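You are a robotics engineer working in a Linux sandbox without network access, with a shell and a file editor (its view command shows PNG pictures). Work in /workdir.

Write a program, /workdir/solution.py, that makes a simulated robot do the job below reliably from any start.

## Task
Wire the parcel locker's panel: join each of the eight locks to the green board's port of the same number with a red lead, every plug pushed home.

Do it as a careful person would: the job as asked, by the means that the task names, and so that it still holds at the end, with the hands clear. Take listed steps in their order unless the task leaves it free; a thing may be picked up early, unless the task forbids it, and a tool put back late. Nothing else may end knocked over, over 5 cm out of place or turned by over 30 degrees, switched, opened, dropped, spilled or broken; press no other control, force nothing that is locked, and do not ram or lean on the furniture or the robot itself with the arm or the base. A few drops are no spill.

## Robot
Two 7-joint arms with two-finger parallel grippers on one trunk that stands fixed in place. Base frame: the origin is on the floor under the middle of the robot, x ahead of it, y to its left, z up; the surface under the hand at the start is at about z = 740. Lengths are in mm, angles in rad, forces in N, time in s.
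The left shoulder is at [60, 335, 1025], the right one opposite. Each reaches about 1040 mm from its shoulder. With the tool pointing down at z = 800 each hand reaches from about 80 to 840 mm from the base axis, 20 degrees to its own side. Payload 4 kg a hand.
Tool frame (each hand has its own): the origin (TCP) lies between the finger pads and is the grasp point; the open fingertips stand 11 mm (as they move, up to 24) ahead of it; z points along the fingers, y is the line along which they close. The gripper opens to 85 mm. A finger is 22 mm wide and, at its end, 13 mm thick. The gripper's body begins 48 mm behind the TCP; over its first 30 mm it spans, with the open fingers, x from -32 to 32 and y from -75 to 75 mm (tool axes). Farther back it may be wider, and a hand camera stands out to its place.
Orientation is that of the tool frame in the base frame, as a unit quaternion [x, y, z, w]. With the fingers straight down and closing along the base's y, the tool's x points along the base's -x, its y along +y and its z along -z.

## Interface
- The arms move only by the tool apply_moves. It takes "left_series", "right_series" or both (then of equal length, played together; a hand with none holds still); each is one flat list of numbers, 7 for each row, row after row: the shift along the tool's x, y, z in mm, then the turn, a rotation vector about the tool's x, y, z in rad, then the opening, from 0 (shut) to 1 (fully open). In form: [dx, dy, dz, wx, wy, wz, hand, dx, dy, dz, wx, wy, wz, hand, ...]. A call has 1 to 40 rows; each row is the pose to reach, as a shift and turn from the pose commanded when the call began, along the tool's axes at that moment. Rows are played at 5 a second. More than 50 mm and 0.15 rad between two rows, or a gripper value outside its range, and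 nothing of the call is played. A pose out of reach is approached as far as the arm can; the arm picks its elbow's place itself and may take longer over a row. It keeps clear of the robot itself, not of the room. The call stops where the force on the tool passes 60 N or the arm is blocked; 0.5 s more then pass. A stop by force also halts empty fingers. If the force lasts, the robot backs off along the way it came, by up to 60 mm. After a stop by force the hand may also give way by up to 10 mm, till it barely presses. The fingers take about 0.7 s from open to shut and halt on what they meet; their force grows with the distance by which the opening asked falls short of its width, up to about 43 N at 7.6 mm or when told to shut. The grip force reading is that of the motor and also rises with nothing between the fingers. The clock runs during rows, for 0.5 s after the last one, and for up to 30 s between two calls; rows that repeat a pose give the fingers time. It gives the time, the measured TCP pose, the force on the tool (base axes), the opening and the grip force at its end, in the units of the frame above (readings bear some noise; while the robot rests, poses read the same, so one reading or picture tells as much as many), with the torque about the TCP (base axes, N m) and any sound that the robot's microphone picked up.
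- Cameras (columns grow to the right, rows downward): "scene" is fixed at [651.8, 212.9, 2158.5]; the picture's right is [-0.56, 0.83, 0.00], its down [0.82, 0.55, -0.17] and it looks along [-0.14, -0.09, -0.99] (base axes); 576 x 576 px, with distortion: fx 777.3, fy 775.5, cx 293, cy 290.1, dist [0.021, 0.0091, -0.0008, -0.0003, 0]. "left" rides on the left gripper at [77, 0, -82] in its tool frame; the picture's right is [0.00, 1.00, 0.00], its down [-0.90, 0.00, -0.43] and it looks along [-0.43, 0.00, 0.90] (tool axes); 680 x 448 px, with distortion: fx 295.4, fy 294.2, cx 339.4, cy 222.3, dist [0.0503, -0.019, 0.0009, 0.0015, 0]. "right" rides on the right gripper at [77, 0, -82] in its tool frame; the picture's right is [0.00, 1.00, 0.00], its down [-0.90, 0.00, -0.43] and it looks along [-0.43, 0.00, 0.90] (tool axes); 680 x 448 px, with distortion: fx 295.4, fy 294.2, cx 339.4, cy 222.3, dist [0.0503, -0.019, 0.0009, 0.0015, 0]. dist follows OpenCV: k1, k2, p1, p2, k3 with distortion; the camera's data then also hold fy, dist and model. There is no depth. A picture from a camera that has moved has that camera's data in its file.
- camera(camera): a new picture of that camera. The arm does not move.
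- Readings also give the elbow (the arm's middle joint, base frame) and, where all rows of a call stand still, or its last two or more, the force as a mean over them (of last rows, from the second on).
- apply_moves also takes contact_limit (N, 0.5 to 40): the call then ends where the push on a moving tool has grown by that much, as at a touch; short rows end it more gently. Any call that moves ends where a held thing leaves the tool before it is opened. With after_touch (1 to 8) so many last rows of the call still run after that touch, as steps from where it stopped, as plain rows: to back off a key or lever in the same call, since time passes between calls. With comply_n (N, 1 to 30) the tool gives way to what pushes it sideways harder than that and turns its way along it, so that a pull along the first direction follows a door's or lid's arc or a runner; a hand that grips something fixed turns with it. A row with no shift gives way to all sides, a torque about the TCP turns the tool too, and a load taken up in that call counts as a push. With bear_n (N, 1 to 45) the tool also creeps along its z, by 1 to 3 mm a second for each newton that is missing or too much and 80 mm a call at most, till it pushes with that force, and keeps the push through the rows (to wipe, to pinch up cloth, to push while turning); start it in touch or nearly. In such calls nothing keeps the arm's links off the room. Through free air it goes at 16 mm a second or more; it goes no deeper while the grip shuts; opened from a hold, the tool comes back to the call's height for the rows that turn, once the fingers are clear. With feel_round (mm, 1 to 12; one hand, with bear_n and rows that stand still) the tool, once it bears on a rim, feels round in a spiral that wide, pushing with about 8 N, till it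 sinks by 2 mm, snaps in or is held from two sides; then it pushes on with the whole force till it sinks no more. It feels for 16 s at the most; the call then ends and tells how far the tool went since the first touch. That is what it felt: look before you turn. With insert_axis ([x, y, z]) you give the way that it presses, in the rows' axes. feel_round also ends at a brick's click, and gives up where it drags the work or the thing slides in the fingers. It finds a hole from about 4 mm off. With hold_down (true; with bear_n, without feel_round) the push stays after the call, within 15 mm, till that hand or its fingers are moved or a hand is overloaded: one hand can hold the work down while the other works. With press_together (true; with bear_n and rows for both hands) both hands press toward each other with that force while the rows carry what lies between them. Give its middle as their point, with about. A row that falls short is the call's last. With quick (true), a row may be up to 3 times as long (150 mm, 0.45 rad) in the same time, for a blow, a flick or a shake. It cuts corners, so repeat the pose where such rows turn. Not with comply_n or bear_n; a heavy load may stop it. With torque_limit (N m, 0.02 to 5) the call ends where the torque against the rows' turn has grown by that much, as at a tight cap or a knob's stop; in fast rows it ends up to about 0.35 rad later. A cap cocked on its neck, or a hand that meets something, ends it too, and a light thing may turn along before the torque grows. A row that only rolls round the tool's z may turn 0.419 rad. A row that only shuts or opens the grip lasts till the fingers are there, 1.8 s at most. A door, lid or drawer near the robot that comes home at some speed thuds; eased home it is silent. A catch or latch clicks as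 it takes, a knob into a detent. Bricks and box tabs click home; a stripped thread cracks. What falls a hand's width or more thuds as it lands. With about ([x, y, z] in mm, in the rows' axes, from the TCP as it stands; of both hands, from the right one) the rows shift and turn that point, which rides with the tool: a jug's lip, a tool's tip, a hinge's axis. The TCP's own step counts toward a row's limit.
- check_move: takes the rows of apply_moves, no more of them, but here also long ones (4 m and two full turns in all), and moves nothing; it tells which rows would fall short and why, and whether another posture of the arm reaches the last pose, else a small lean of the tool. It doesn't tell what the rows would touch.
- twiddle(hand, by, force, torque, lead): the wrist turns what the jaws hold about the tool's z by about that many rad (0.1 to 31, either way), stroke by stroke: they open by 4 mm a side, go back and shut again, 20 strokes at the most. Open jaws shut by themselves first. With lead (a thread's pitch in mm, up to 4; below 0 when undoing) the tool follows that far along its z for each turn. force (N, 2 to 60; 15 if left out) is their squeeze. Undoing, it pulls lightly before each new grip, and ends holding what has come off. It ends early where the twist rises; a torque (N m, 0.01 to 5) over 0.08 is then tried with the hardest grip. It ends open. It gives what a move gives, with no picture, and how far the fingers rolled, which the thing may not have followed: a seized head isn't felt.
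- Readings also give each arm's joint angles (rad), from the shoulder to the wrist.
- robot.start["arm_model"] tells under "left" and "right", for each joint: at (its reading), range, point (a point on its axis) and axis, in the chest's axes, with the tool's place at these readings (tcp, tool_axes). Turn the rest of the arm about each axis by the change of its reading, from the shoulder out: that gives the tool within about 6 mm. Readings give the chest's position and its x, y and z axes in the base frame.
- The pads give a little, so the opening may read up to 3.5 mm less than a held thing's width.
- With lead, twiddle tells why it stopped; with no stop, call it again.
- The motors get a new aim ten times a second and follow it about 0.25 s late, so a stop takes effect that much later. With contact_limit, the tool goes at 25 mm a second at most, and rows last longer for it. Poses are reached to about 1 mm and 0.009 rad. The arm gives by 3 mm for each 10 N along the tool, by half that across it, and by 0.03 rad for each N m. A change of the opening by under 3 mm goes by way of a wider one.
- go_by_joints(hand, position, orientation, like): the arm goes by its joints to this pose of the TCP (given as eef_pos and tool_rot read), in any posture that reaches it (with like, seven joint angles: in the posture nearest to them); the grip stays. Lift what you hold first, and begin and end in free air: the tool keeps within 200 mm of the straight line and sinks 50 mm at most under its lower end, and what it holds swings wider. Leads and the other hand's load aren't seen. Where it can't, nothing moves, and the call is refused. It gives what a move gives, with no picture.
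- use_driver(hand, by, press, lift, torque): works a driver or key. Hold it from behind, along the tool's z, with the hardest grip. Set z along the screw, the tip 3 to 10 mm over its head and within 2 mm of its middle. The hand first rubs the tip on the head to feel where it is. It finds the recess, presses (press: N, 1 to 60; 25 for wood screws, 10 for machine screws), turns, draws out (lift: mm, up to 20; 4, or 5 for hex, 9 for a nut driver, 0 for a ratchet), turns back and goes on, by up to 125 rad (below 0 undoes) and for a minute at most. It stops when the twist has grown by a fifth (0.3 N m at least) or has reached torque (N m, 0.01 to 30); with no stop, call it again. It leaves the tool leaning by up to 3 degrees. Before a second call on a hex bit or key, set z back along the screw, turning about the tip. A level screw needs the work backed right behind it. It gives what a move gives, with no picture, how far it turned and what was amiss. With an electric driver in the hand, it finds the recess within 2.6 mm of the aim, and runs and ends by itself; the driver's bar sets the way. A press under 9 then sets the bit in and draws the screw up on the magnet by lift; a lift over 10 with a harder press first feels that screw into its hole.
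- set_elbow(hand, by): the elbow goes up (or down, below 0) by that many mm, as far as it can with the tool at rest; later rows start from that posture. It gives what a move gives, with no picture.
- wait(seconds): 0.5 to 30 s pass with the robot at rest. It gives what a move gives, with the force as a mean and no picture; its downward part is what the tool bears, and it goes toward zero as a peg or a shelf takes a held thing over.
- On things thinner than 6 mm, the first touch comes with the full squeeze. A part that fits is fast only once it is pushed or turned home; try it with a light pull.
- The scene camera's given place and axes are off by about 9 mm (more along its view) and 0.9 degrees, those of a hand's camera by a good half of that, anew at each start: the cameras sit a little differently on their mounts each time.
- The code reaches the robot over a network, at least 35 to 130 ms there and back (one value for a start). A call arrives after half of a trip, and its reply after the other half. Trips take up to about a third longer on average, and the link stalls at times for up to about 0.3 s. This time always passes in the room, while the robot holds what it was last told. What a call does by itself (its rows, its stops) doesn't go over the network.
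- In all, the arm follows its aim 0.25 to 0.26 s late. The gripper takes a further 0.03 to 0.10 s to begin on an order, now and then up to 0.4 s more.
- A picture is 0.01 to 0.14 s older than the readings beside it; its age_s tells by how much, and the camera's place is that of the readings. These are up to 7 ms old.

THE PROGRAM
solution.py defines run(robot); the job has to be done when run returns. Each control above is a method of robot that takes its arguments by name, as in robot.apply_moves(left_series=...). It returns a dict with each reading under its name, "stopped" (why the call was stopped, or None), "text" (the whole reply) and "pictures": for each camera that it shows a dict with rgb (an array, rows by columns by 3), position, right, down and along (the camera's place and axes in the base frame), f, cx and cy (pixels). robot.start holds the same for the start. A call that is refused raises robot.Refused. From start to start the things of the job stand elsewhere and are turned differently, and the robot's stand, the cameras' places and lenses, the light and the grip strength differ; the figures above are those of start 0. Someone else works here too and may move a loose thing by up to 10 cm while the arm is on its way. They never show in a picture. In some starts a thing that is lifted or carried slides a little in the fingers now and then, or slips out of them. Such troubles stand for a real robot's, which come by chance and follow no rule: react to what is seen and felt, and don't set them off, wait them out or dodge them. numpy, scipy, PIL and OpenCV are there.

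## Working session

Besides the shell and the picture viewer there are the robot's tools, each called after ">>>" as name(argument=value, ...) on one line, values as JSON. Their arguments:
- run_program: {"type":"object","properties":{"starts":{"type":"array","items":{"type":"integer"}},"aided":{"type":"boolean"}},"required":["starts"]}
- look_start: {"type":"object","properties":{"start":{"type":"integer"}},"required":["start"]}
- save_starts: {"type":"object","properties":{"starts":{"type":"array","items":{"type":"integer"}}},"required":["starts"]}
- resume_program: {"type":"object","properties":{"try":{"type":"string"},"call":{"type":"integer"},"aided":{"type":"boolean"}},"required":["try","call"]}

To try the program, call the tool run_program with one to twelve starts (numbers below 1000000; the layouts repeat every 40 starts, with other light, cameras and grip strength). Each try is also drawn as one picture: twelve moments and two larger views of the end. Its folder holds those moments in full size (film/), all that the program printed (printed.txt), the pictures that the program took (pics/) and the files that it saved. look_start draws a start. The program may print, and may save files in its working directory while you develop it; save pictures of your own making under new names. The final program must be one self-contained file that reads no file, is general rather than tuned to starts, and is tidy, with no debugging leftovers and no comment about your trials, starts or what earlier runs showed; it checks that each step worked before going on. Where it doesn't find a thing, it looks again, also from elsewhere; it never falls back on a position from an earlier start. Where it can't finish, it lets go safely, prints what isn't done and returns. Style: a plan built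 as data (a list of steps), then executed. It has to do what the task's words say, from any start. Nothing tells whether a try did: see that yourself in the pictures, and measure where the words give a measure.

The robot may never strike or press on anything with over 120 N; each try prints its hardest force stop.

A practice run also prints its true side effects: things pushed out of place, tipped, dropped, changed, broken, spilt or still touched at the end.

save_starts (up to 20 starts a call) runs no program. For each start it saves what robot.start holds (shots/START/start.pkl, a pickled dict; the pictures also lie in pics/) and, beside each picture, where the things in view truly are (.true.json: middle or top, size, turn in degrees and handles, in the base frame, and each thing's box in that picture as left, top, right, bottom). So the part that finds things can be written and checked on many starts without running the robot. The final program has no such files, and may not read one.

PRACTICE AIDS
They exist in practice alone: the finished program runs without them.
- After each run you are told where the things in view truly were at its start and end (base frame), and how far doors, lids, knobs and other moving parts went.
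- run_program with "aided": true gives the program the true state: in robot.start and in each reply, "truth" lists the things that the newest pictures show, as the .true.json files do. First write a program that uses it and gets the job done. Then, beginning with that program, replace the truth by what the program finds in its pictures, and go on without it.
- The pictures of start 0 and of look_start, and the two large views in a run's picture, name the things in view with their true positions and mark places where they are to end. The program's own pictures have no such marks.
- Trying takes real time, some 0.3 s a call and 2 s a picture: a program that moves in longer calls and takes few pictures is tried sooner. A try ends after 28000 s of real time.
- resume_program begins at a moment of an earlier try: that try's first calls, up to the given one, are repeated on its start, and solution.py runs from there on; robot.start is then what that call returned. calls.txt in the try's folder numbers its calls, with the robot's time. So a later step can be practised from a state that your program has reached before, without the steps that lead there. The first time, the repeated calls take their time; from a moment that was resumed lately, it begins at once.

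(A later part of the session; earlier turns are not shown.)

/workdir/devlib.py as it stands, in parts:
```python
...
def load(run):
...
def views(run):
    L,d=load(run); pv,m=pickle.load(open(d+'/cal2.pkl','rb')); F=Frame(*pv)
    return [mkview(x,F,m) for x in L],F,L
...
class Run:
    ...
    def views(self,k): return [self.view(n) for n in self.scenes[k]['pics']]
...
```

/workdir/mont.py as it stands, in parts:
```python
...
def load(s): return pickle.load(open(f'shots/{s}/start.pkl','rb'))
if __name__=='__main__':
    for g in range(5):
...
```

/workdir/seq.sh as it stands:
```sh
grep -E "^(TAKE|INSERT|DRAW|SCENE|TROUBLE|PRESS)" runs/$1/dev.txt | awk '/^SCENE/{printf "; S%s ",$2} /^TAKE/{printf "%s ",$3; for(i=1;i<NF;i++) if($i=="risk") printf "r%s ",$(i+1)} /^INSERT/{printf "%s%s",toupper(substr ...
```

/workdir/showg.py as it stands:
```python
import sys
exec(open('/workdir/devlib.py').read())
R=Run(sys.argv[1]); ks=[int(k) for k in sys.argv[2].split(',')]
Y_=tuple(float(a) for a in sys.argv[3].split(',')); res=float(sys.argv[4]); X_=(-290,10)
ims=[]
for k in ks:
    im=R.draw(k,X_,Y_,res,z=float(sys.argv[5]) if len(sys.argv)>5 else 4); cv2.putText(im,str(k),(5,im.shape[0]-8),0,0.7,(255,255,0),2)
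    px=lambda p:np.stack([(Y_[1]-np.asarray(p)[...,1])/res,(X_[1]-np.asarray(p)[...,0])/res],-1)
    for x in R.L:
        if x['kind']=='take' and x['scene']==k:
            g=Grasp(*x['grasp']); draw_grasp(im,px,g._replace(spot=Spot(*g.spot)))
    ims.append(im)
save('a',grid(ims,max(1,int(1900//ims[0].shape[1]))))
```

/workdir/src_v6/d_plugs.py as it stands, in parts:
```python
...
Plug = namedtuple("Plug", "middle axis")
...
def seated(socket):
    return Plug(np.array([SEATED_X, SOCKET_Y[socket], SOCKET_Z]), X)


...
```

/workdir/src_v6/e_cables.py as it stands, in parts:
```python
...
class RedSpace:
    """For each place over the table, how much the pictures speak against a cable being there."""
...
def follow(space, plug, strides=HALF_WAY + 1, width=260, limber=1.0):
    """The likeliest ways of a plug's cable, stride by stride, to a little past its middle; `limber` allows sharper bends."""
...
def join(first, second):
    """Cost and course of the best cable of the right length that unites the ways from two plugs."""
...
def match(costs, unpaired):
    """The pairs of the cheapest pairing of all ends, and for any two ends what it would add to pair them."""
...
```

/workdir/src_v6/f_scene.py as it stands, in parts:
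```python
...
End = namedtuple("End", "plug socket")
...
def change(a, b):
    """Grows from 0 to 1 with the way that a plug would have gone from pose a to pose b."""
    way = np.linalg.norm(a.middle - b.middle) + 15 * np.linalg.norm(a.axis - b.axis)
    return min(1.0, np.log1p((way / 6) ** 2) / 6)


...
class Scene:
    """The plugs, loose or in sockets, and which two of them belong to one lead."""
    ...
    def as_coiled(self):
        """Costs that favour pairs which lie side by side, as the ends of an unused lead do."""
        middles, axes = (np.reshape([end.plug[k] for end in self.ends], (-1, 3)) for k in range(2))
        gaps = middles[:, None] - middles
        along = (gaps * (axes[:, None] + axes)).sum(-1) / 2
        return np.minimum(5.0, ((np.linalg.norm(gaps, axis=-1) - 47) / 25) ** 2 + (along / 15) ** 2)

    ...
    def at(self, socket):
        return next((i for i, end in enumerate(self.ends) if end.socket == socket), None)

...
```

View /workdir/v/a.png

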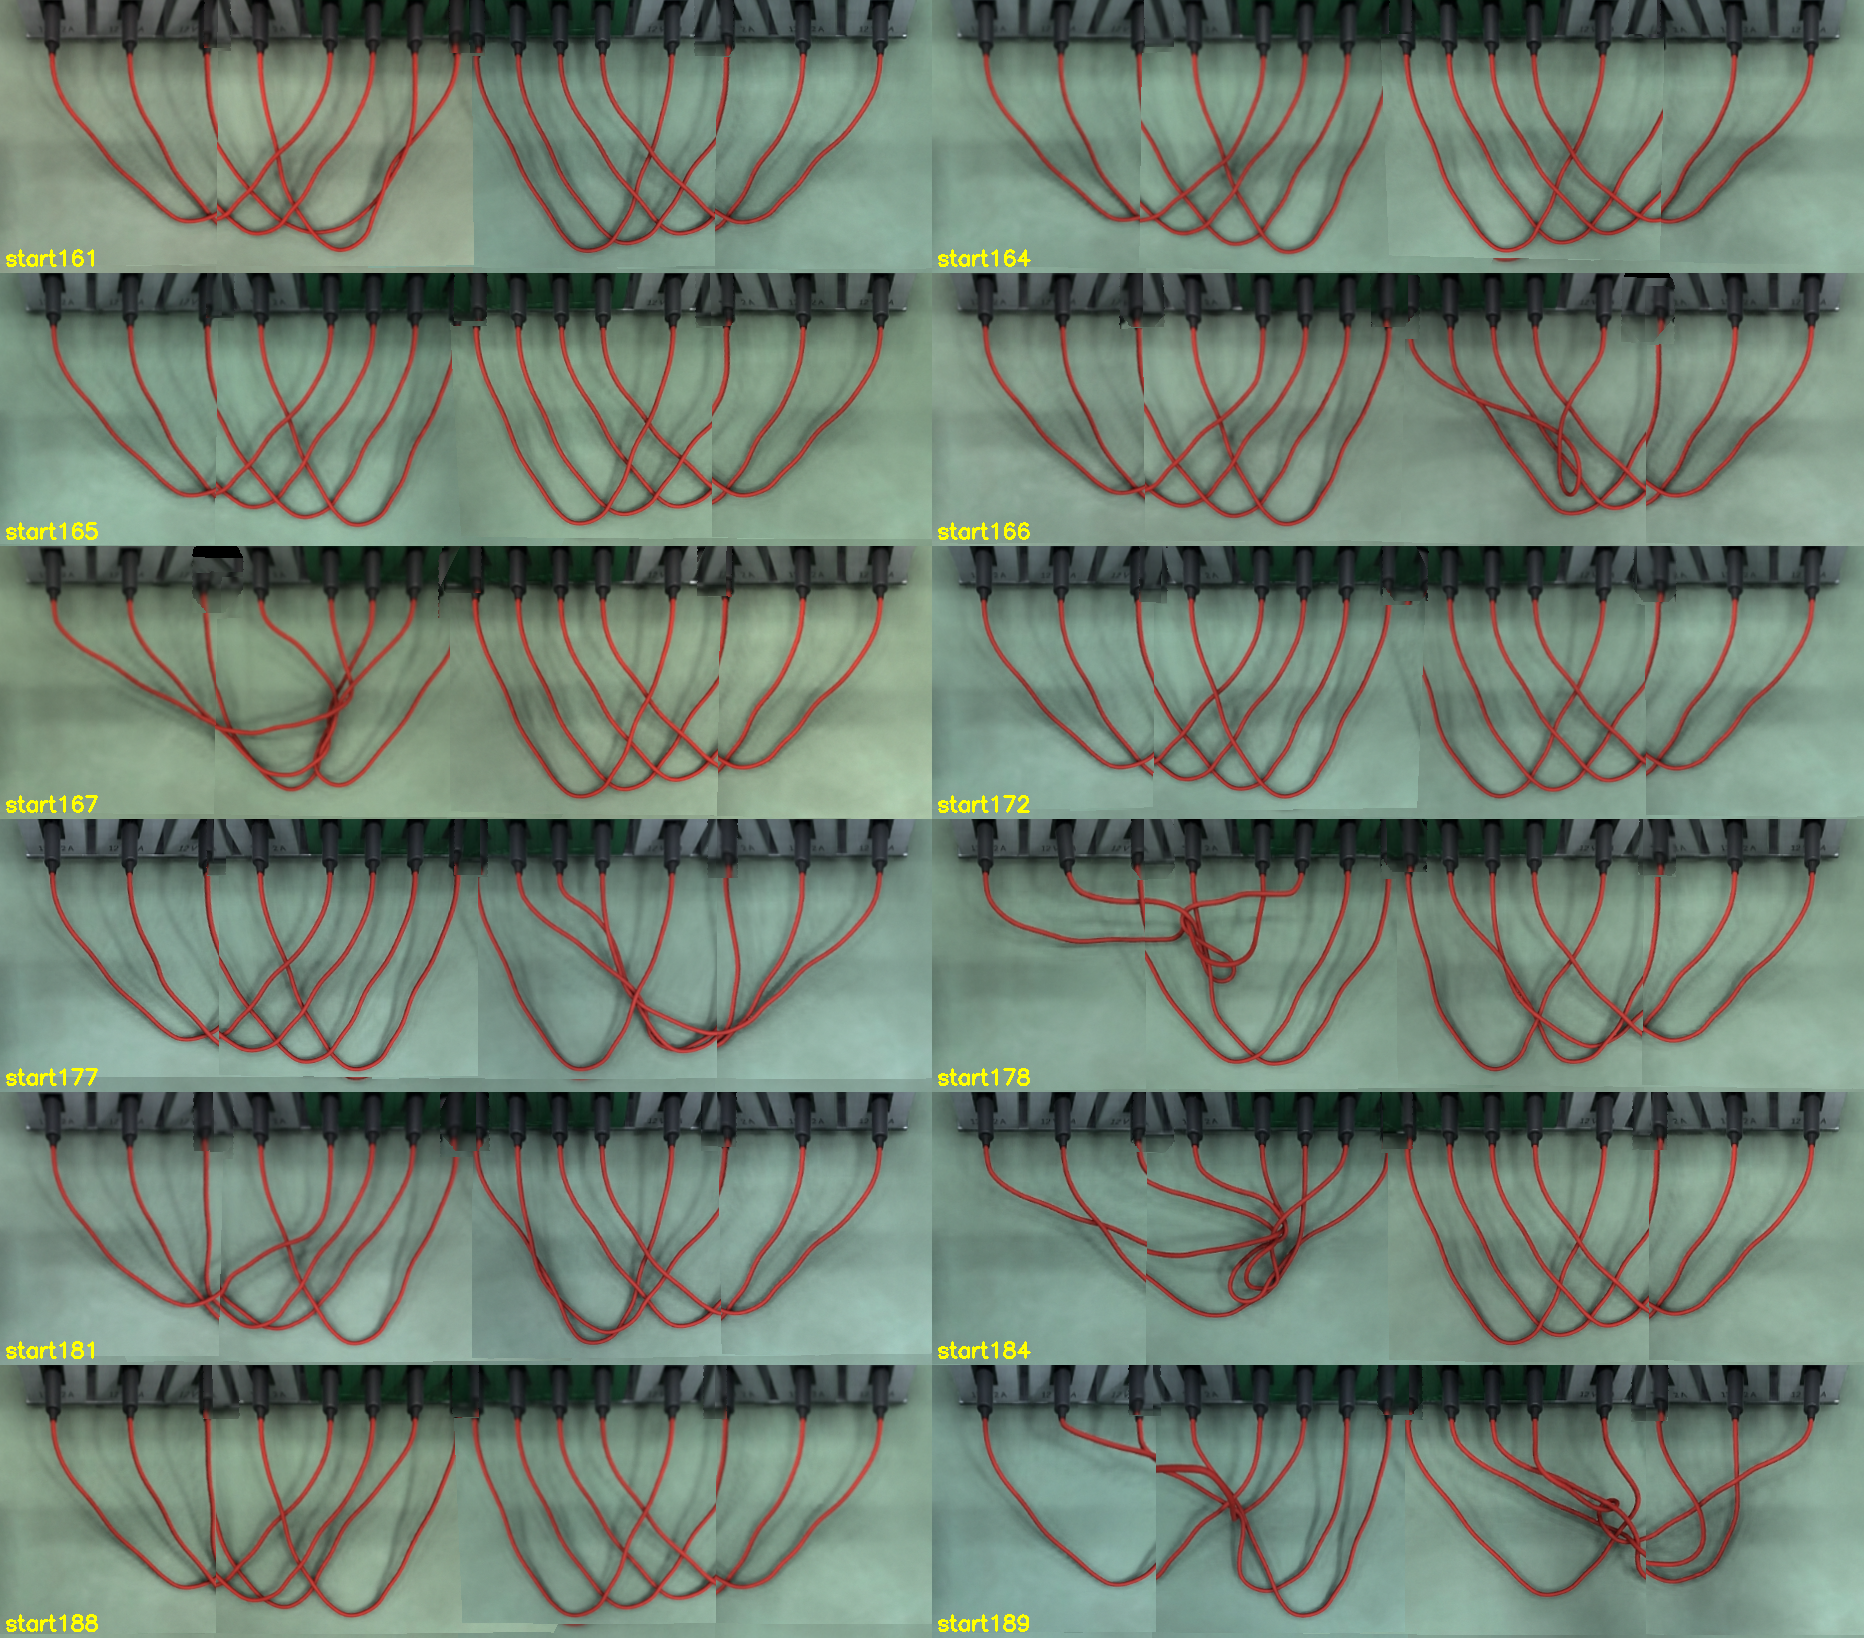

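```bash
cd /workdir; sh seq.sh 023_start178; grep -E "^SCENE" runs/023_start178/dev.txt | cut -c1-420 | sed -n '11,28p' | sed 's/pics [0-9.]* //'
```

```text
; S0 13 r0.0 P5; S1 4 r0.0 L7; S2 4 r0.0 L6; S3 14 r0.1 L5; S4 4 r0.0 P7; S5 15 r0.4 P6; S6 7 r0.0 L4; S7 8 r0.0 P1; S8 9 r0.0 L1; S9 9 r0.0 P8; S10 11 r0.0 L8; S11 15 r0.0 draw; S12 11 r0.0 L3; S13 12 r0.0 P2; S14 13 r0.0 draw; S15 15 r2.2 L2; S16 14 r0.0 P4; S17 10 r0.0 press; S18 11 r0.0 press; S19 ; S20 1 r0.0 ; S21 ; S22 8 r0.0 ; S23 14 r0.0 P3; S24 15 r6.9 P2; S25 15 r0.0 L3; S26 0 r0.0 press; S27 
SCENE 10 c344 ends 16 dt 4  13(-113,104,8|-15)-14(-105,147,7|11) 11/60 ; 10(-153,377,6|-23)-12(-172,334,7|-24) 12/60 ; L4-15(-84,-13,8|26) 14/60 ; P8-11(-65,-377,6|-56) 13/60 ; P7-L7 12/60 ; P6-L6 14/60 ; P5-L5 13/60 ; P1-L1 14/60
SCENE 11 c375 ends 16 dt 3  13(-112,104,7|-15)-14(-105,147,7|11) 11/60 ; 11(-153,377,6|-24)-12(-172,334,7|-24) 14/60 ; L4-15(-84,-12,7|25) 15/60 ; P8-L8 12/60 ; P7-L7 12/60 ; P6-L6 15/60 ; P5-L5 12/60 ; P1-L1 14/60
SCENE 12 c399 ends 16 dt 3  12(-153,377,6|-23)-13(-172,334,7|-23) 14/60 ; 11(-114,104,7|-23)-15(-107,152,7|1) 11/60 ; L4-14(-129,-32,7|-30) 14/60 ; P8-L8 12/60 ; P7-L7 11/60 ; P6-L6 14/60 ; P5-L5 14/60 ; P1-L1 12/60
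SCENE 13 c430 ends 16 dt 5  12(-172,334,7|-23)-13(-153,377,6|-24) 12/55 ; L4-14(-130,-32,7|-31) 15/5 ; L3-15(-46,213,6|3) 60/5 ; P8-L8 11/60 ; P7-L7 12/60 ; P6-L6 14/60 ; P5-L5 14/60 ; P1-L1 14/60
SCENE 14 c461 ends 16 dt 4  L4-13(-129,-32,7|-30) 13/4 ; L3-14(-131,350,6|66) 19/2 ; P8-L8 12/60 ; P7-L7 13/60 ; P6-L6 14/60 ; P5-L5 13/60 ; P2-15(-46,213,6|2) 41/2 ; P1-L1 14/60
SCENE 15 c485 ends 16 dt 6  13(-135,345,6|61)-14(-168,-22,6|-64) 25/8 ; L3-L4 28/11 ; P8-L8 13/60 ; P7-L7 13/60 ; P6-L6 15/60 ; P5-L5 15/60 ; P2-15(-44,211,6|3) 17/8 ; P1-L1 13/60
SCENE 16 c516 ends 16 dt 4  L4-14(-158,24,6|-76) 13/4 ; L2-L3 41/4 ; P8-L8 12/60 ; P7-L7 14/60 ; P6-L6 17/60 ; P5-L5 14/60 ; P2-15(-136,343,6|70) 12/60 ; P1-L1 17/60
SCENE 17 c547 ends 16 dt 3  L2-L3 37/52 ; P8-L8 12/60 ; P7-L7 14/60 ; P6-L6 15/60 ; P5-L5 16/60 ; P4-L4 16/54 ; P2-15(-135,341,6|73) 9/52 ; P1-L1 16/60
SCENE 18 c572 ends 16 dt 3  L2-L3 37/49 ; P8-L8 12/60 ; P7-L7 12/60 ; P6-L6 13/60 ; P5-L5 16/60 ; P4-L4 15/60 ; P2-15(-136,341,6|73) 11/49 ; P1-L1 18/60
SCENE 19 c597 ends 16 dt 3  L2-L3 38/48 ; P8-L8 11/60 ; P7-L7 13/60 ; P6-L6 15/60 ; P5-L5 14/60 ; P4-L4 18/60 ; P2-15(-136,341,7|73) 10/48 ; P1-L1 17/60
SCENE 20 c613 ends 16 dt 5  L2-L3 37/49 ; P8-L8 12/60 ; P7-L7 13/60 ; P6-L6 16/60 ; P5-L5 14/60 ; P4-L4 16/60 ; P2-15(-136,340,7|73) 11/49 ; P1-L1 17/60
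SCENE 21 c639 ends 16 dt 3  14(-135,340,7|72)-15(-47,78,9|-16) 8/60 ; L2-L3 35/60 ; P8-L8 11/60 ; P7-L7 13/60 ; P6-L6 15/60 ; P5-L5 16/60 ; P4-L4 16/60 ; P1-L1 17/60
SCENE 22 c655 ends 16 dt 6  14(-135,340,7|73)-15(-46,78,8|-16) 9/60 ; L2-L3 36/60 ; P8-L8 12/60 ; P7-L7 13/60 ; P6-L6 14/60 ; P5-L5 16/60 ; P4-L4 16/60 ; P1-L1 16/60
SCENE 23 c681 ends 16 dt 5  13(-136,340,6|72)-14(-47,79,7|-17) 9/60 ; L2-15(-42,236,12|-3) 60/60 ; P8-L8 12/60 ; P7-L7 11/60 ; P6-L6 15/60 ; P5-L5 15/60 ; P4-L4 19/60 ; P1-L1 15/60
SCENE 24 c712 ends 16 dt 4  L2-15(-39,234,12|-0) 60/22 ; P8-L8 11/60 ; P7-L7 11/60 ; P6-L6 15/60 ; P5-L5 15/60 ; P4-L4 18/60 ; P3-14(-136,340,7|74) 12/22 ; P1-L1 17/60
SCENE 25 c743 ends 16 dt 4  P8-L8 11/60 ; P7-L7 14/60 ; P6-L6 15/60 ; P5-L5 13/60 ; P4-L4 16/60 ; P3-15(-134,326,6|81) 11/60 ; P2-L2 60/60 ; P1-L1 60/60
SCENE 26 c774 ends 16 dt 4  P8-L8 12/60 ; P7-L7 12/60 ; P6-L6 15/60 ; P5-L5 15/60 ; P4-L4 15/60 ; P3-L3 13/60 ; P2-L2 60/60 ; P1-L1 60/60
SCENE 27 c799 ends 16 dt 3  P8-L8 13/60 ; P7-L7 12/60 ; P6-L6 14/60 ; P5-L5 16/60 ; P4-L4 15/60 ; P3-L3 14/60 ; P2-L2 60/60 ; P1-L1 60/60
```

```bash
cd /workdir; python3 showg.py 023_start178 6,7,8,9,12,13,14,15 -80,420 1.06; sh seq.sh 023_start184; sh seq.sh 023_start189; sh seq.sh 023_start167
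```

```text
; S0 5 r0.0 P1; S1 11 r0.0 L6; S2 9 r0.0 L3; S3 11 r0.0 L1; S4 11 r0.0 L5; S5 5 r0.0 P6; S6 15 r0.1 P5; S7 12 r0.3 L4; S8 11 r0.0 P4; S9 12 r0.0 P2; S10 13 r0.0 L2; S11 14 r0.9 P7; S12 12 r0.0 L7; S13 13 r0.0 P8; S14 14 r0.0 L8; S15 15 r0.0 draw; S16 15 r0.0 draw; S17 15 r0.7 draw; S18 15 r4.0 P3; S19 
; S0 3 r0.0 L2; S1 13 r0.0 L7; S2 11 r0.0 L6; S3 11 r0.0 L5; S4 9 r0.0 P5; S5 7 r0.0 P7; S6 11 r0.2 P6; S7 8 r0.0 L3; S8 10 r0.1 P2; S9 14 r0.0 L4; S10 10 r0.0 P4; S11 12 r0.0 P3; S12 13 r0.0 L1; S13 13 r0.1 draw; S14 13 r0.0 P1; S15 15 r9.0 draw; S16 15 r9.0 !; S17 15 r2.5 draw; S18 15 r0.0 P8; S19 15 r0.0 L8; S20 9 r0.0 press; S21 10 r0.0 press; S22 6 r0.0 press; S23 
; S0 11 r0.0 P6; S1 14 r0.0 P4; S2 9 r0.0 P2; S3 7 r0.0 L3; S4 8 r0.0 P7; S5 12 r0.0 L6; S6 6 r0.0 L7; S7 8 r0.0 P8; S8 14 r0.0 L8; S9 11 r3.3 L5; S10 15 r0.3 draw; S11 10 r0.0 P5; S12 15 r7.1 !; S13 12 r9.3 L4; S14 15 r4.4 !; S15 15 r0.7 draw; S16 12 r0.0 P1; S17 13 r0.0 L1; S18 15 r1.6 draw; S19 15 r1.4 P3; S20 15 r5.7 L2; S21 10 r0.0 press; S22 1 r0.0 press; S23 
```

View /workdir/v/a.png

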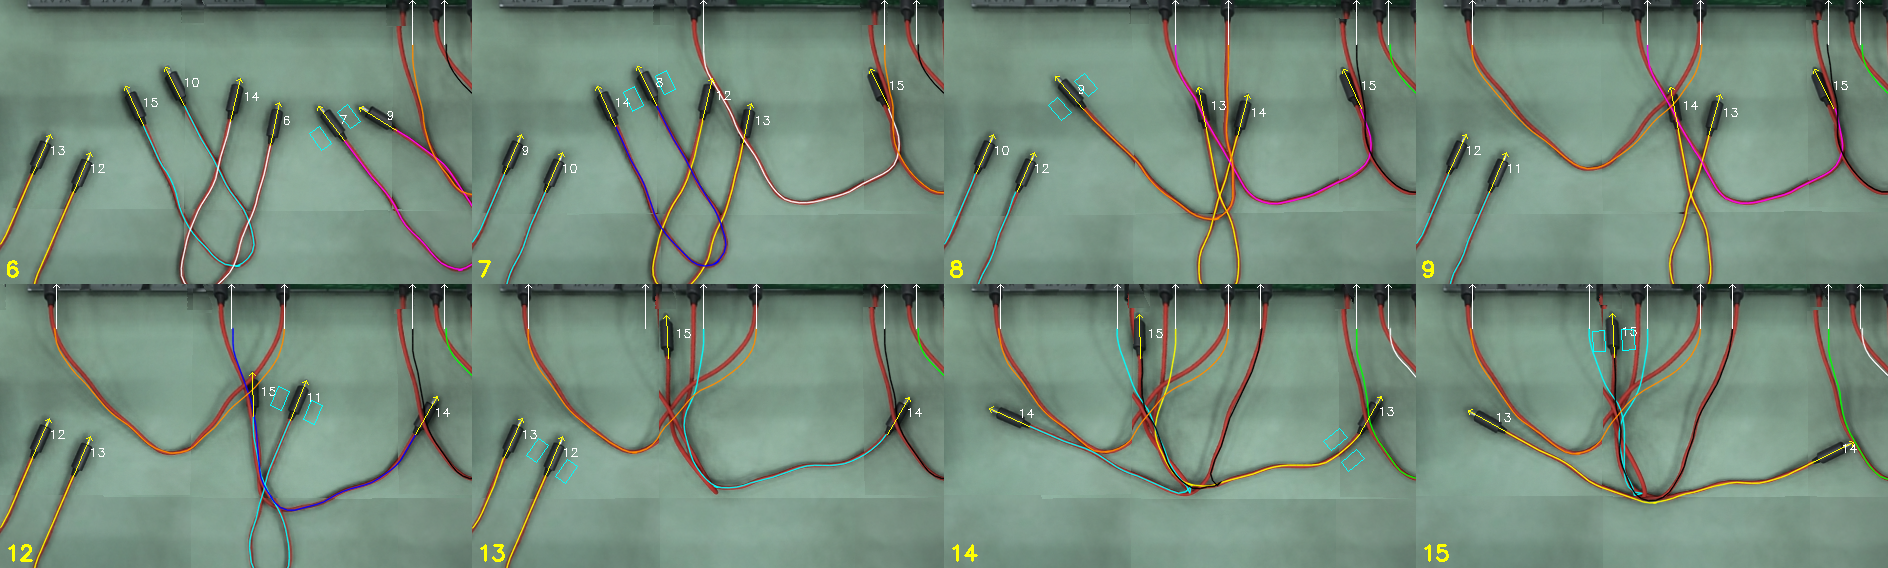

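```bash
cd /workdir; python3 showg.py 023_start184 0,2,3,4,8,9,11,15,16,17,18,19 -80,420 1.06; cp v/a.png v/b.png; python3 showg.py 023_start189 1,2,3,4,5,6,7,15,16,17,18,19 -420,80 1.06
```

```text
(no output)
```

View /workdir/v/b.png

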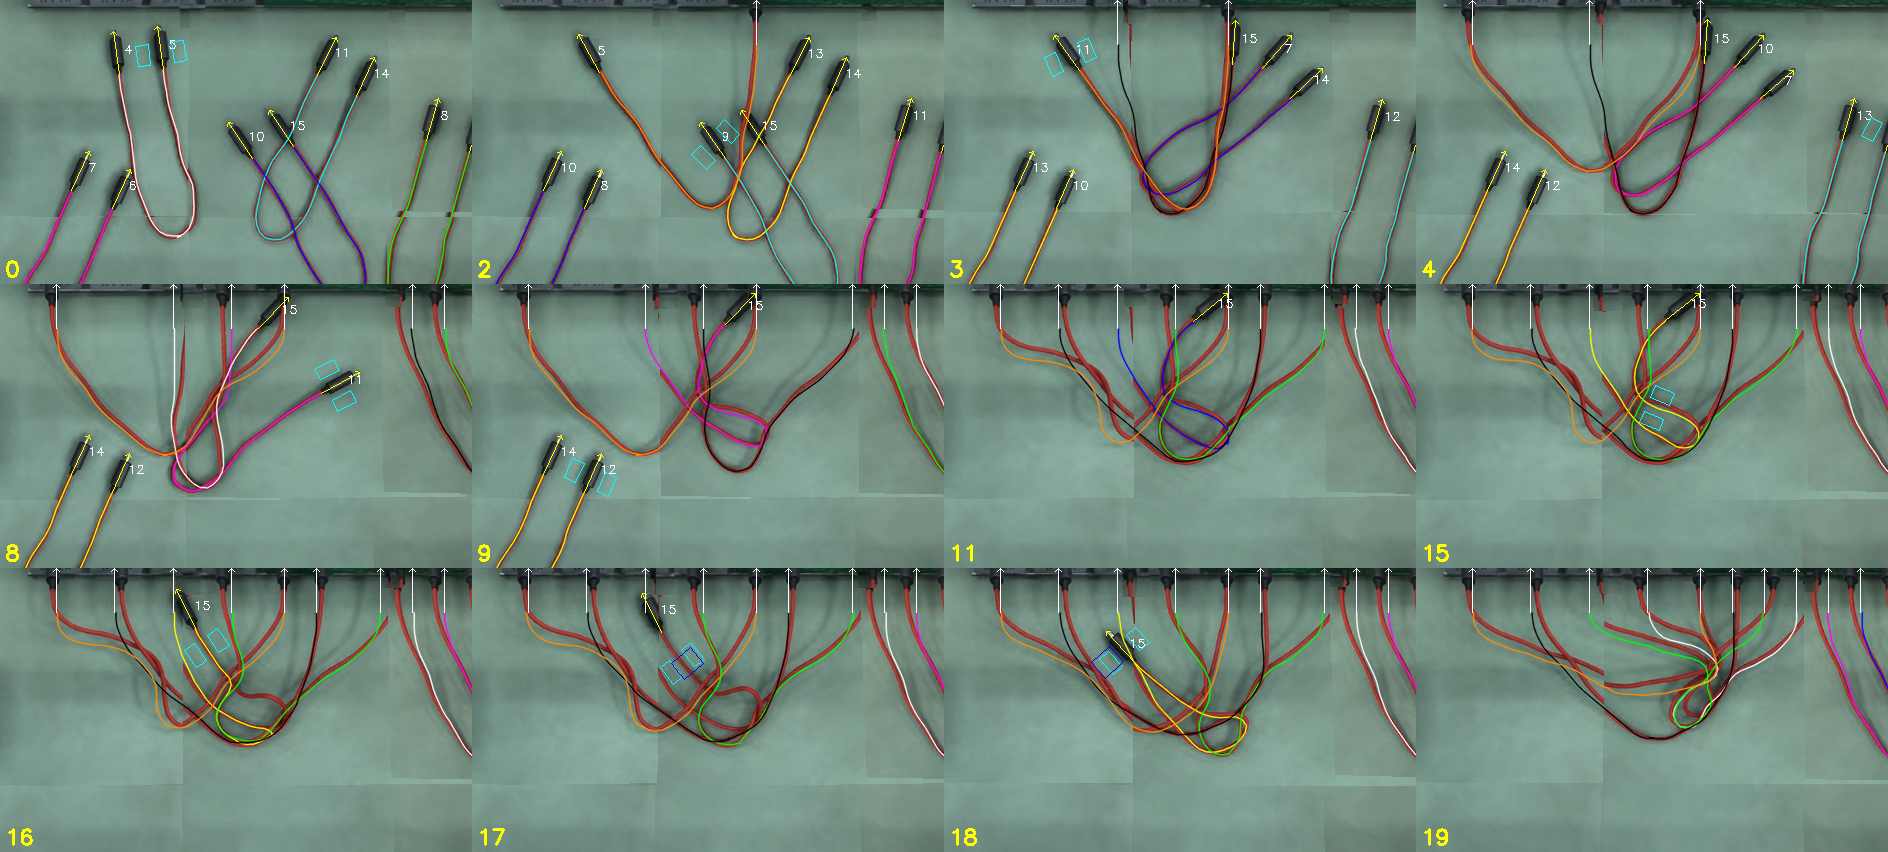

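View /workdir/v/a.png

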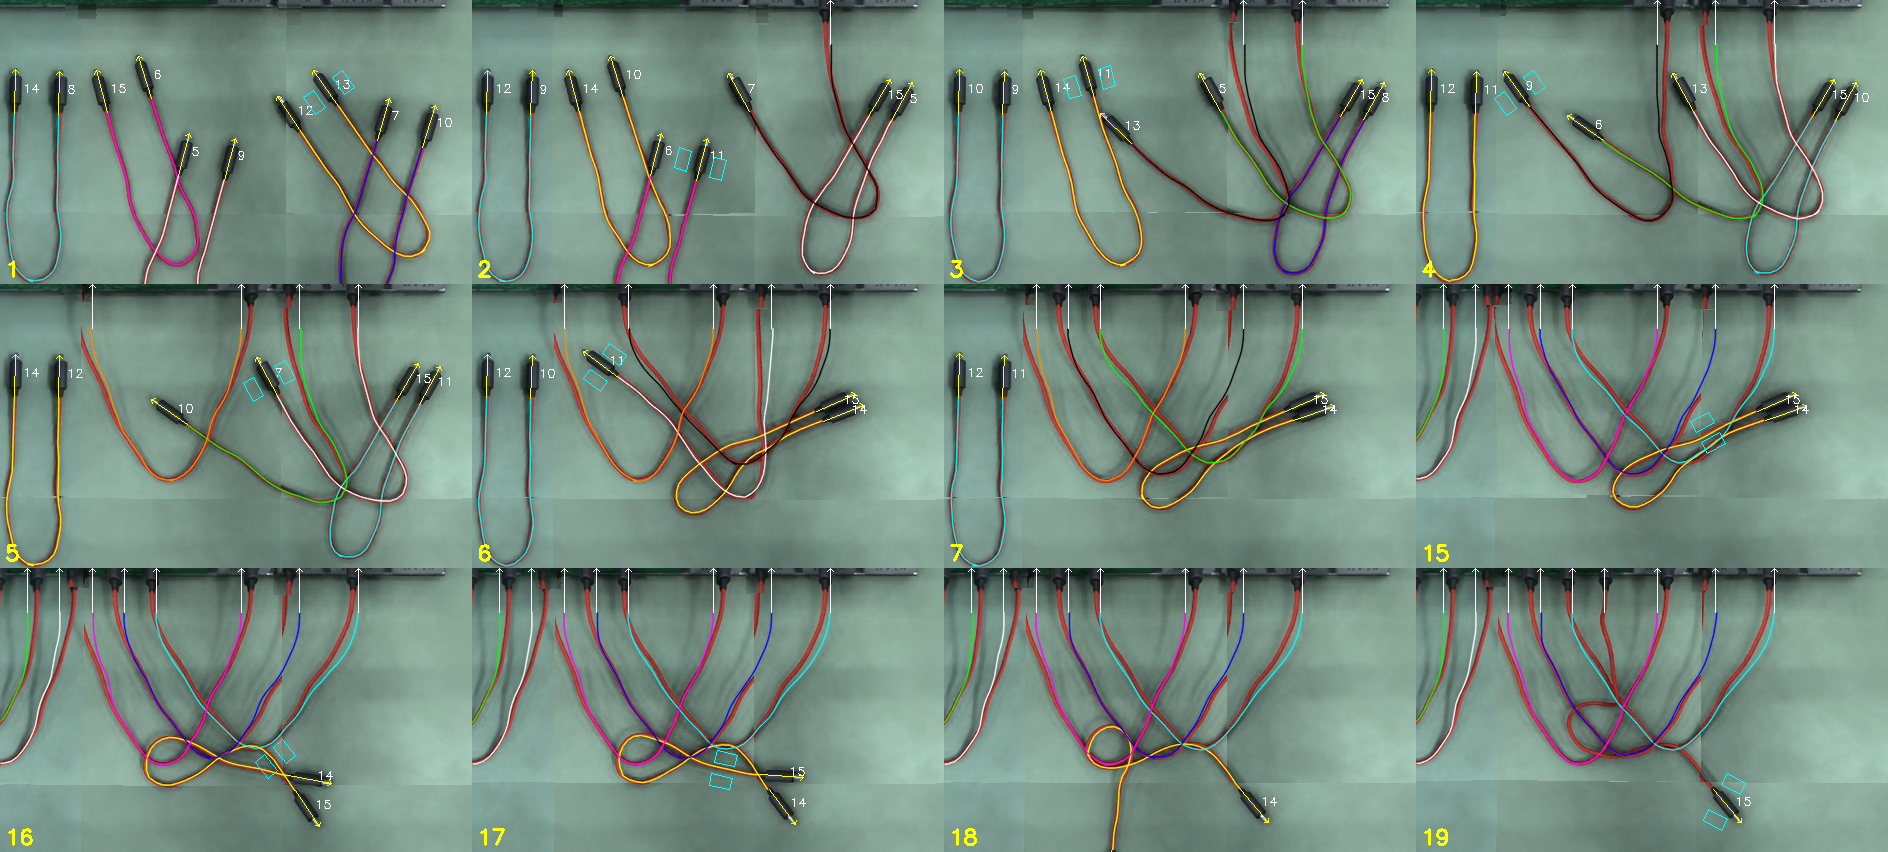

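```bash
cd /workdir; sed -n '/^def match/,/^$/p' src/e_cables.py; sed -n '/^def match/,$p' src/e_cables.py | head -40; python3 - <<'EOF'
import re,glob
for d in sorted(glob.glob('/workdir/runs/0[12]*')):
    try: L=[l for l in open(d+'/dev.txt',errors='ignore') if l.startswith('SCENE')]
    except: continue
    if int(d.split('/')[-1][:3])<14: continue
    low=[(int(l.split()[1]),min([int(g) for g in re.findall(r' \d+/(\d+)',l)] or [99])) for l in L]
    low=[x for x in low if x[1]<20]
    if low: print(d.split('/')[-1],'logs' if glob.glob(d+'/log0*.pkl') else '',low)
EOF
```

```text
def match(costs, unpaired):
    """The pairs of the cheapest pairing of all ends, and for any two ends what it would add to pair them."""
    @lru_cache(None)
    def best(ends):
        if not ends:
            return 0.0, ()
        first, rest = ends[0], ends[1:]
        total, pairs = best(rest)
        options = [(total + unpaired, pairs)]
        for k, other in enumerate(rest):
            if costs[first, other] < 2 * unpaired:
                total, pairs = best(rest[:k] + rest[k + 1:])
                options.append((total + costs[first, other], pairs + ((first, other),)))
        return min(options)

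def match(costs, unpaired):
    """The pairs of the cheapest pairing of all ends, and for any two ends what it would add to pair them."""
    @lru_cache(None)
    def best(ends):
        if not ends:
            return 0.0, ()
        first, rest = ends[0], ends[1:]
        total, pairs = best(rest)
        options = [(total + unpaired, pairs)]
        for k, other in enumerate(rest):
            if costs[first, other] < 2 * unpaired:
                total, pairs = best(rest[:k] + rest[k + 1:])
                options.append((total + costs[first, other], pairs + ((first, other),)))
        return min(options)

    ends = tuple(range(len(costs)))
    total, pairs = best(ends)
    regret = np.full(costs.shape, np.inf)
    for i in ends:
        for j in ends[i + 1:]:
            regret[i, j] = regret[j, i] = costs[i, j] + best(tuple(e for e in ends if e not in (i, j)))[0] - total
    return pairs, regret
014_start24  [(4, 14), (5, 14), (6, 15), (10, 12), (11, 17), (12, 16), (13, 11), (23, 7), (24, 7), (25, 6), (26, 5), (27, 4)]
014_start25  [(9, 7), (11, 15), (12, 19), (13, 18), (14, 18)]
014_start26  [(6, 18), (7, 17), (9, 17), (12, 12), (13, 14), (14, 16), (15, 16), (16, 18), (17, 15), (18, 19), (19, 19), (20, 19), (21, 18), (22, 18)]
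014_start27  [(16, 12), (17, 14), (18, 18), (19, 17)]
014_start28  [(2, 5), (3, 8), (4, 7), (5, 6), (6, 7), (7, 7)]
014_start41  [(15, 18)]
014_start45  [(0, 12), (1, 18)]
014_start48  [(11, 19), (12, 11), (14, 13), (15, 14), (16, 13), (17, 15)]
014_start49  [(11, 18)]
014_start54  [(13, 18), (16, 15), (17, 12)]
014_start58  [(0, 15), (13, 9), (14, 19), (17, 14)]
015_start102  [(0, 7), (1, 10), (2, 11), (3, 12), (4, 13), (5, 13), (6, 10), (7, 13), (8, 13), (9, 16), (10, 16), (11, 19), (12, 17), (14, 17), (15, 18)]
015_start104  [(3, 9), (4, 15), (10, 16), (12, 14), (15, 7), (16, 6), (17, 8), (18, 6), (19, 5), (20, 6), (21, 6), (22, 3), (23, 10)]
015_start108  [(2, 14), (3, 8), (4, 12), (5, 16), (6, 16), (7, 12), (8, 17)]
015_start80  [(18, 15), (19, 14), (20, 11), (21, 16)]
015_start82  [(0, 15), (1, 19), (6, 16), (7, 18), (16, 17)]
015_start83  [(6, 15), (9, 12), (10, 11), (11, 12), (13, 12), (17, 14)]
015_start84  [(6, 16), (8, 14)]
015_start86  [(4, 19), (9, 18), (13, 4), (14, 4), (15, 5), (16, 4), (17, 10), (18, 13), (19, 15), (20, 13), (21, 14), (22, 13), (23, 13), (24, 6)]
015_start87  [(4, 12), (5, 14), (6, 15), (7, 18), (8, 17), (9, 18), (10, 17), (11, 14), (12, 14), (13, 9), (14, 8), (15, 5), (16, 15), (17, 9), (18, 7), (19, 8), (20, 8)]
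015_start90  [(9, 19), (11, 17), (12, 13), (13, 14), (15, 16)]
015_start94  [(0, 13), (1, 7), (4, 13), (13, 19), (15, 16), (17, 10), (18, 17), (21, 11), (23, 14), (24, 10), (27, 14)]
015_start98  [(0, 12), (16, 16), (17, 2), (18, 16), (20, 8), (22, 16)]
021_start86 logs [(0, 15), (2, 4), (3, 6), (4, 9), (5, 9), (6, 12)]
022_start120 logs [(7, 11), (8, 14), (9, 15), (12, 15)]
022_start126 logs [(10, 7), (11, 8), (12, 9), (13, 11)]
022_start127 logs [(4, 12), (5, 15), (6, 16), (7, 16), (8, 16), (9, 16), (10, 17)]
022_start134 logs [(1, 14), (3, 16)]
022_start138 logs [(2, 13)]
022_start139 logs [(0, 13), (14, 12)]
022_start140 logs [(0, 13), (1, 18), (9, 14), (10, 13), (11, 17)]
022_start141 logs [(0, 10), (9, 8)]
022_start142 logs [(0, 9), (1, 9), (2, 9), (3, 10), (4, 11)]
022_start144 logs [(10, 11), (11, 15), (12, 13)]
022_start148 logs [(5, 11), (6, 16), (7, 15), (8, 12)]
023_start165 logs [(0, 11), (1, 15), (2, 18), (3, 19), (4, 19), (7, 18), (9, 16), (10, 18)]
023_start166 logs [(10, 8)]
023_start167 logs [(4, 12), (5, 14), (6, 16), (7, 16), (8, 18), (9, 17), (10, 15), (11, 16), (12, 13), (13, 11), (14, 7), (15, 13), (16, 18), (17, 16), (18, 15), (19, 17)]
023_start172 logs [(0, 12), (1, 14), (2, 17), (3, 18), (4, 11), (5, 11), (6, 10), (7, 19), (9, 19), (10, 10)]
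023_start177 logs [(2, 8)]
023_start178 logs [(3, 19), (13, 5), (14, 2), (15, 8), (16, 4)]
023_start181 logs [(0, 11), (1, 15), (2, 16), (3, 18), (4, 19), (5, 17)]
023_start184 logs [(3, 7), (4, 7), (5, 10), (6, 12), (7, 14), (8, 13)]
```

```bash
cd /workdir; cat > t55.py <<'EOF'
# traced matrices of all recorded scenes -> tr/RUN.pkl
from devlib import *
import re
os.makedirs('tr',exist_ok=True)
part=int(sys.argv[1])
for d in [d for d in sorted(glob.glob('/workdir/runs/'+sys.argv[2])) if glob.glob(d+'/log0*.pkl')][part::2]:
    run=d.split('/')[-1]
    if os.path.exists(f'tr/{run}.pkl'): continue
    R=Run(run); acts={}; k=None
    for l in open(d+'/dev.txt',errors='ignore'):
        if l.startswith('SCENE'): k=int(l.split()[1])
        elif l.startswith('TAKE'): idx=int(l.split()[2])
        elif l.startswith('INSERT'): acts[k]=(idx,'in',(l[9:13],int(l[16])))
        elif l.startswith('DRAW'): acts[k]=(idx,'draw',[float(a) for a in re.findall(r'\[(.*?)\]',l)[1].split()])
        elif l.startswith('TROUBLE'): acts.pop(k,None)
        elif l.startswith('LAY_DOWN'): acts[k]=(idx,'lay',None)
    out=[]
    for k,s in enumerate(R.scenes):
        V=R.views(k); ends=[End(Plug(*p),so) for p,so in s['ends']]
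        space=RedSpace(V,[e.plug for e in ends]); ways=[follow(space,e.plug) for e in ends]
        T=np.full((len(ends),)*2,999.0)
        for i,j in combinations(range(len(ends)),2): T[i,j]=T[j,i]=join(ways[i],ways[j])[0]
        out.append(dict(ends=s['ends'],T=T,pairs=[l[0] for l in s['leads']],margins=[l[3] for l in s['leads']],act=acts.get(k),courses=s['courses']))
    pickle.dump(out,open(f'tr/{run}.pkl','wb')); print(run,len(out),flush=True); del R
EOF
(OMP_NUM_THREADS=1 python3 t55.py 0 '02[123]*' > o0.txt 2>&1 &  OMP_NUM_THREADS=1 python3 t55.py 1 '02[123]*' > o1.txt 2>&1; wait); cat o0.txt o1.txt
```

```text
Still running in the background as job /tmp/bash_jobs.1000/645f2bb54d19 (pid 2804).
```

```bash
cd /workdir; cat src/e_cables.py | head -100
```

```text
# ---------------------------------------------------------------- following cables

CABLE_LENGTH, CABLE_RADIUS = 380.0, 2.0
HALF_WAY = 24
STRIDE = CABLE_LENGTH / 2 / HALF_WAY
Paths = namedtuple("Paths", "place yaw pitch turn cost parent")


class RedSpace:
    """For each place over the table, how much the pictures speak against a cable being there."""

    def __init__(self, views, plugs):
        xs, ys, zs = np.arange(GRID_X[0], 12.0), np.arange(GRID_Y[0], GRID_Y[-1]), np.arange(-2.0, 69.0, 2.0)
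        self.low, self.cell = (xs[0], ys[0], zs[0]), (1.0, 1.0, 2.0)
        fine, level = 0.6, 24.0
        wide_x, wide_y = np.arange(xs[0] - 50, xs[-1] + 70, fine), np.arange(ys[0] - 50, ys[-1] + 50, fine)
        votes = np.zeros((len(zs), len(xs), len(ys)), np.uint16)
        for view in views:
            red = np.clip(view.shades[..., 0] / 0.7, 0, 1)
            seen = view.clear * np.maximum(red, 1 - 0.85 * covered(view, plugs))
            flat = view.level((15 * np.dstack([seen * (1 - red), seen]) + 0.5).astype(np.uint8), wide_x, wide_y, level)
            flat[[0, -1]] = flat[:, [0, -1]] = 0
            flat, (x, y, height) = flat.view(np.uint16)[..., 0], view.position
            for k, z in enumerate(zs):
                scale = (height - level) / (height - z)
                rows = ((x + scale * (xs - x) - wide_x[0]) / fine + 0.5).astype(int)
                columns = ((y + scale * (ys - y) - wide_y[0]) / fine + 0.5).astype(int)
                votes[k] += flat.take(rows, 0, mode="clip").take(columns, 1, mode="clip")
        miss, seen = np.arange(65536, dtype=np.uint16).view(np.uint8).reshape(-1, 2).T / 15
        self.costs = np.minimum(miss * 2.5 / np.maximum(seen, 2.5) + 0.6 * np.maximum(1.3 - seen, 0), 2.5).astype(np.float32)
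        votes[[0, -1]] = votes[:, [0, -1]] = votes[..., [0, -1]] = np.array([22, 22], np.uint8).view(np.uint16)[0]
        self.votes = votes

    def miss(self, x, y, z):
        x, y, z = (np.clip((v - low) / cell + 0.5, 0, size - 1).astype(np.int32)
                   for v, low, cell, size in zip((x, y, z), self.low, self.cell, np.roll(self.votes.shape, -1).tolist()))
        return self.costs.take(self.votes.take((z * self.votes.shape[1] + x) * self.votes.shape[2] + y))


def follow(space, plug, strides=HALF_WAY + 1, width=260, limber=1.0):
    """The likeliest ways of a plug's cable, stride by stride, to a little past its middle; `limber` allows sharper bends."""
    turns, dips = limber * np.radians(np.arange(-35, 36, 5)), limber * np.radians(np.arange(-12, 13, 6))
    starts = plug.middle + TAIL * plug.axis + box_corners([0], [-1.5, 0, 1.5], [-2, 0, 2])
    zero = np.zeros(len(starts))
    history = [Paths(starts, zero + np.arctan2(-plug.axis[1], -plug.axis[0]), zero - np.arcsin(plug.axis[2]),
                     zero, zero, zero.astype(int))]
    for k in range(strides):
        last = history[-1]
        yaw, pitch = last.yaw[:, None] + turns, last.pitch[:, None] + dips
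        level = STRIDE * np.cos(pitch)[:, :, None]
        step = level * np.cos(yaw)[:, None], level * np.sin(yaw)[:, None], STRIDE * np.sin(pitch)[:, :, None]
        start = last.place.T[..., None, None]
        height = start[2] + step[2]
        loose = limber * np.interp(CABLE_LENGTH / 2 - k * STRIDE, [25, 70], [0.2, 0.12])
        cost = (sum(space.miss(*(a + share * b for a, b in zip(start, step))) for share in (0.5, 1.0))
                + (last.cost[:, None] + 0.3 * ((turns - 0.6 * last.turn[:, None]) / loose) ** 2)[:, None]
                + (0.15 * (dips / 0.105 / limber) ** 2 + 0.5 * pitch ** 2)[:, :, None]
                + 0.004 * np.minimum(height, 20) + 0.2 * np.maximum(1 - height, 0))
        order = np.argpartition(cost, min(12 * width, cost.size - 1), axis=None)[:12 * width]
        order = order[np.argsort(cost.take(order))]
        parent, dip, turn = np.unravel_index(order, cost.shape)
        yaw, pitch = yaw[parent, turn], pitch[parent, dip]
        place = last.place[parent] + np.c_[step[0].take(order), step[1].take(order), step[2][parent, dip]]
        key = np.c_[place / [2.5, 2.5, 3.5], yaw / 0.17, pitch / 0.25].round().astype(int) @ 1024 ** np.arange(5)
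        keep = np.sort(np.unique(key, return_index=True)[1])[:width]
        history.append(Paths(*(a[keep] for a in (place, yaw, pitch, turns[turn], cost.take(order), parent))))
    return history


def trace_back(history, k, index):
    points = []
    for paths in history[k::-1]:
        points.append(paths.place[index])
        index = paths.parent[index]
    return np.array(points[::-1])


def join(first, second):
    """Cost and course of the best cable of the right length that unites the ways from two plugs."""
    best = (np.inf, None)
    if np.linalg.norm(first[0].place[0] - second[0].place[0]) > CABLE_LENGTH:
        return best
    for k, m in HALF_WAY + np.array([(-1, -1), (0, -1), (-1, 0), (0, 0), (1, 0), (0, 1), (1, 1)]):
        a, b = first[k], second[m]
        near = cKDTree(a.place).sparse_distance_matrix(cKDTree(b.place), 12.0, output_type="ndarray")
        i, j = near["i"], near["j"]
        if len(i) == 0:
            continue
        out, back, gap = direction(a.yaw[i], a.pitch[i]), direction(b.yaw[j], b.pitch[j]), b.place[j] - a.place[i]
        tangent = (out - back) / np.maximum(np.linalg.norm(out - back, axis=1, keepdims=True), 1e-6)
        along = (gap * tangent).sum(1)
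        cost = (a.cost[i] + b.cost[j] + 0.12 * ((gap ** 2).sum(1) - along ** 2) + 0.02 * along ** 2
                + 5.0 * np.maximum(np.linalg.norm(out + back, axis=1) - 0.35, 0) ** 2
                + 0.5 * (((k + m) * STRIDE + along - CABLE_LENGTH) / 4.0) ** 2 + 0.3 * (2 * HALF_WAY - k - m))
        n = cost.argmin()
        if cost[n] < best[0]:
            best = (cost[n], np.vstack([trace_back(first, k, i[n]), trace_back(second, m, j[n])[::-1]]))
    return best
```

```bash
cd /workdir; cat o0.txt o1.txt | tr '\n' ' '; cat > t56.py <<'EOF'
from devlib import *
D={f[3:-4]:pickle.load(open(f,'rb')) for f in sorted(glob.glob('tr/*.pkl'))}
def ends_of(s): return [End(Plug(*p),so) for p,so in s['ends']]
def after(s):
    E=ends_of(s)
    if s['act']:
        i,kind,x=s['act']
        if kind=='in': E[i]=End(seated(x),x)
        elif kind=='draw': E[i]=End(Plug(np.array(x),E[i].plug.axis),None)
    return E
def name(E,i): return E[i].socket[0][0].upper()+str(E[i].socket[1]) if E[i].socket else str(i)
def truth_pairs(run,k,s):
    E=ends_of(s); ix={name(E,i):i for i in range(len(E))}; P={tuple(sorted(p)) for p in s['pairs']}
    fix={('023_start178',14):[('L3','15'),('P2','14'),('L4','13')],('023_start178',15):[('L3','15'),('P2','13'),('L4','14')]}.get((run,k))
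    if fix:
        F={tuple(sorted((ix[a],ix[b]))) for a,b in fix}; used={i for p in F for i in p}
        P={p for p in P if not set(p)&used}|F
    return P
def sim(run,M=14.0,keep=0.4,mv=0.5,UT=60.0,UP=37.0,scale=6.0):
    out=[]; prev=None
    for k,s in enumerate(D[run]):
        E=ends_of(s); n=len(E); traced=np.minimum(s['T'],UT)
        S=Scene.__new__(Scene); S.ends=E
        if prev is None: C=traced+S.as_coiled()
        else:
            pe,pr,pp=prev; C=traced.copy()
            for (a,b),mg in pp.items():
                sa,sb=pe[a].socket,pe[b].socket
                if sa and sb and sa[1]==sb[1] and mg>12:
                    i,j=S.at(sa),S.at(sb)
                    if None not in (i,j): C[i,j]=C[j,i]=-60
            moved=mv*M*np.array([[change(a.plug,b.plug) for b in pe] for a in E])
            before=np.minimum(keep*pr,M)
            half=(moved[:,:,None]+before).min(1,initial=M)
            C=C+(half[:,None]+moved).min(-1,initial=M)
        pairs,regret=match(C,UP+(M-14)/2 if prev else UP)
        mg={p:np.delete(regret[p[0]],list(p)).min(initial=99) for p in pairs}
        T=truth_pairs(run,k,s)
        wrong=[p for p in T if p not in mg]
        out.append(-max(regret[p] for p in wrong) if wrong else min(mg.values()))
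        prev=(after(s),regret,mg)
    return np.array(out)
if __name__=='__main__':
    for a in sys.argv[1:]:
        kw=eval('dict(%s)'%a); res={r:sim(r,**kw) for r in D}
        allm=np.concatenate([m[1:] for m in res.values()])
        print(a,'neg',(allm<0).sum(),'<6',(allm<6).sum(),'<12',(allm<12).sum(),'<20',(allm<20).sum(),'of',len(allm))
        print('   ',[(r[-3:],int(1+m[1:].argmin()),round(float(m[1:].min()),1)) for r,m in res.items() if m[1:].min()<10],flush=True)
EOF
time python3 t56.py M=14 M=24 M=36 M=24,keep=0.5 M=36,keep=0.5
```

```text
021_start86 21 022_start126 24 022_start134 20 022_start138 29 022_start140 20 022_start142 18 022_start148 20 023_start164 21 023_start166 29 023_start172 23 023_start178 28 023_start184 20 023_start189 24 022_start120 20 022_start127 30 022_start136 21 022_start139 23 022_start141 34 022_start144 23 023_start161 21 023_start165 20 023_start167 24 023_start177 18 023_start181 24 023_start188 20 M=14 neg 2 <6 5 <12 33 <20 94 of 550
    [('t86', 2, 4.3), ('126', 10, 6.9), ('141', 9, 8.4), ('142', 1, 8.5), ('166', 10, 8.5), ('167', 14, 7.0), ('172', 10, 9.8), ('177', 2, 8.1), ('178', 15, -11.3), ('184', 3, 6.8)]
M=24 neg 1 <6 2 <12 18 <20 61 of 550
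    [('t86', 2, 7.1), ('126', 10, 9.1), ('142', 1, 8.5), ('178', 15, -6.0), ('184', 4, 10.0)]
M=36 neg 0 <6 1 <12 11 <20 39 of 550
    [('142', 1, 8.5), ('178', 15, 0.4)]
M=24,keep=0.5 neg 1 <6 2 <12 12 <20 38 of 550
    [('t86', 2, 7.1), ('126', 10, 9.1), ('178', 15, -3.4)]
M=36,keep=0.5 neg 0 <6 1 <12 5 <20 24 of 550
    [('178', 15, 4.6)]
real	3m21.274s
user	3m20.619s
sys	0m0.753s
```

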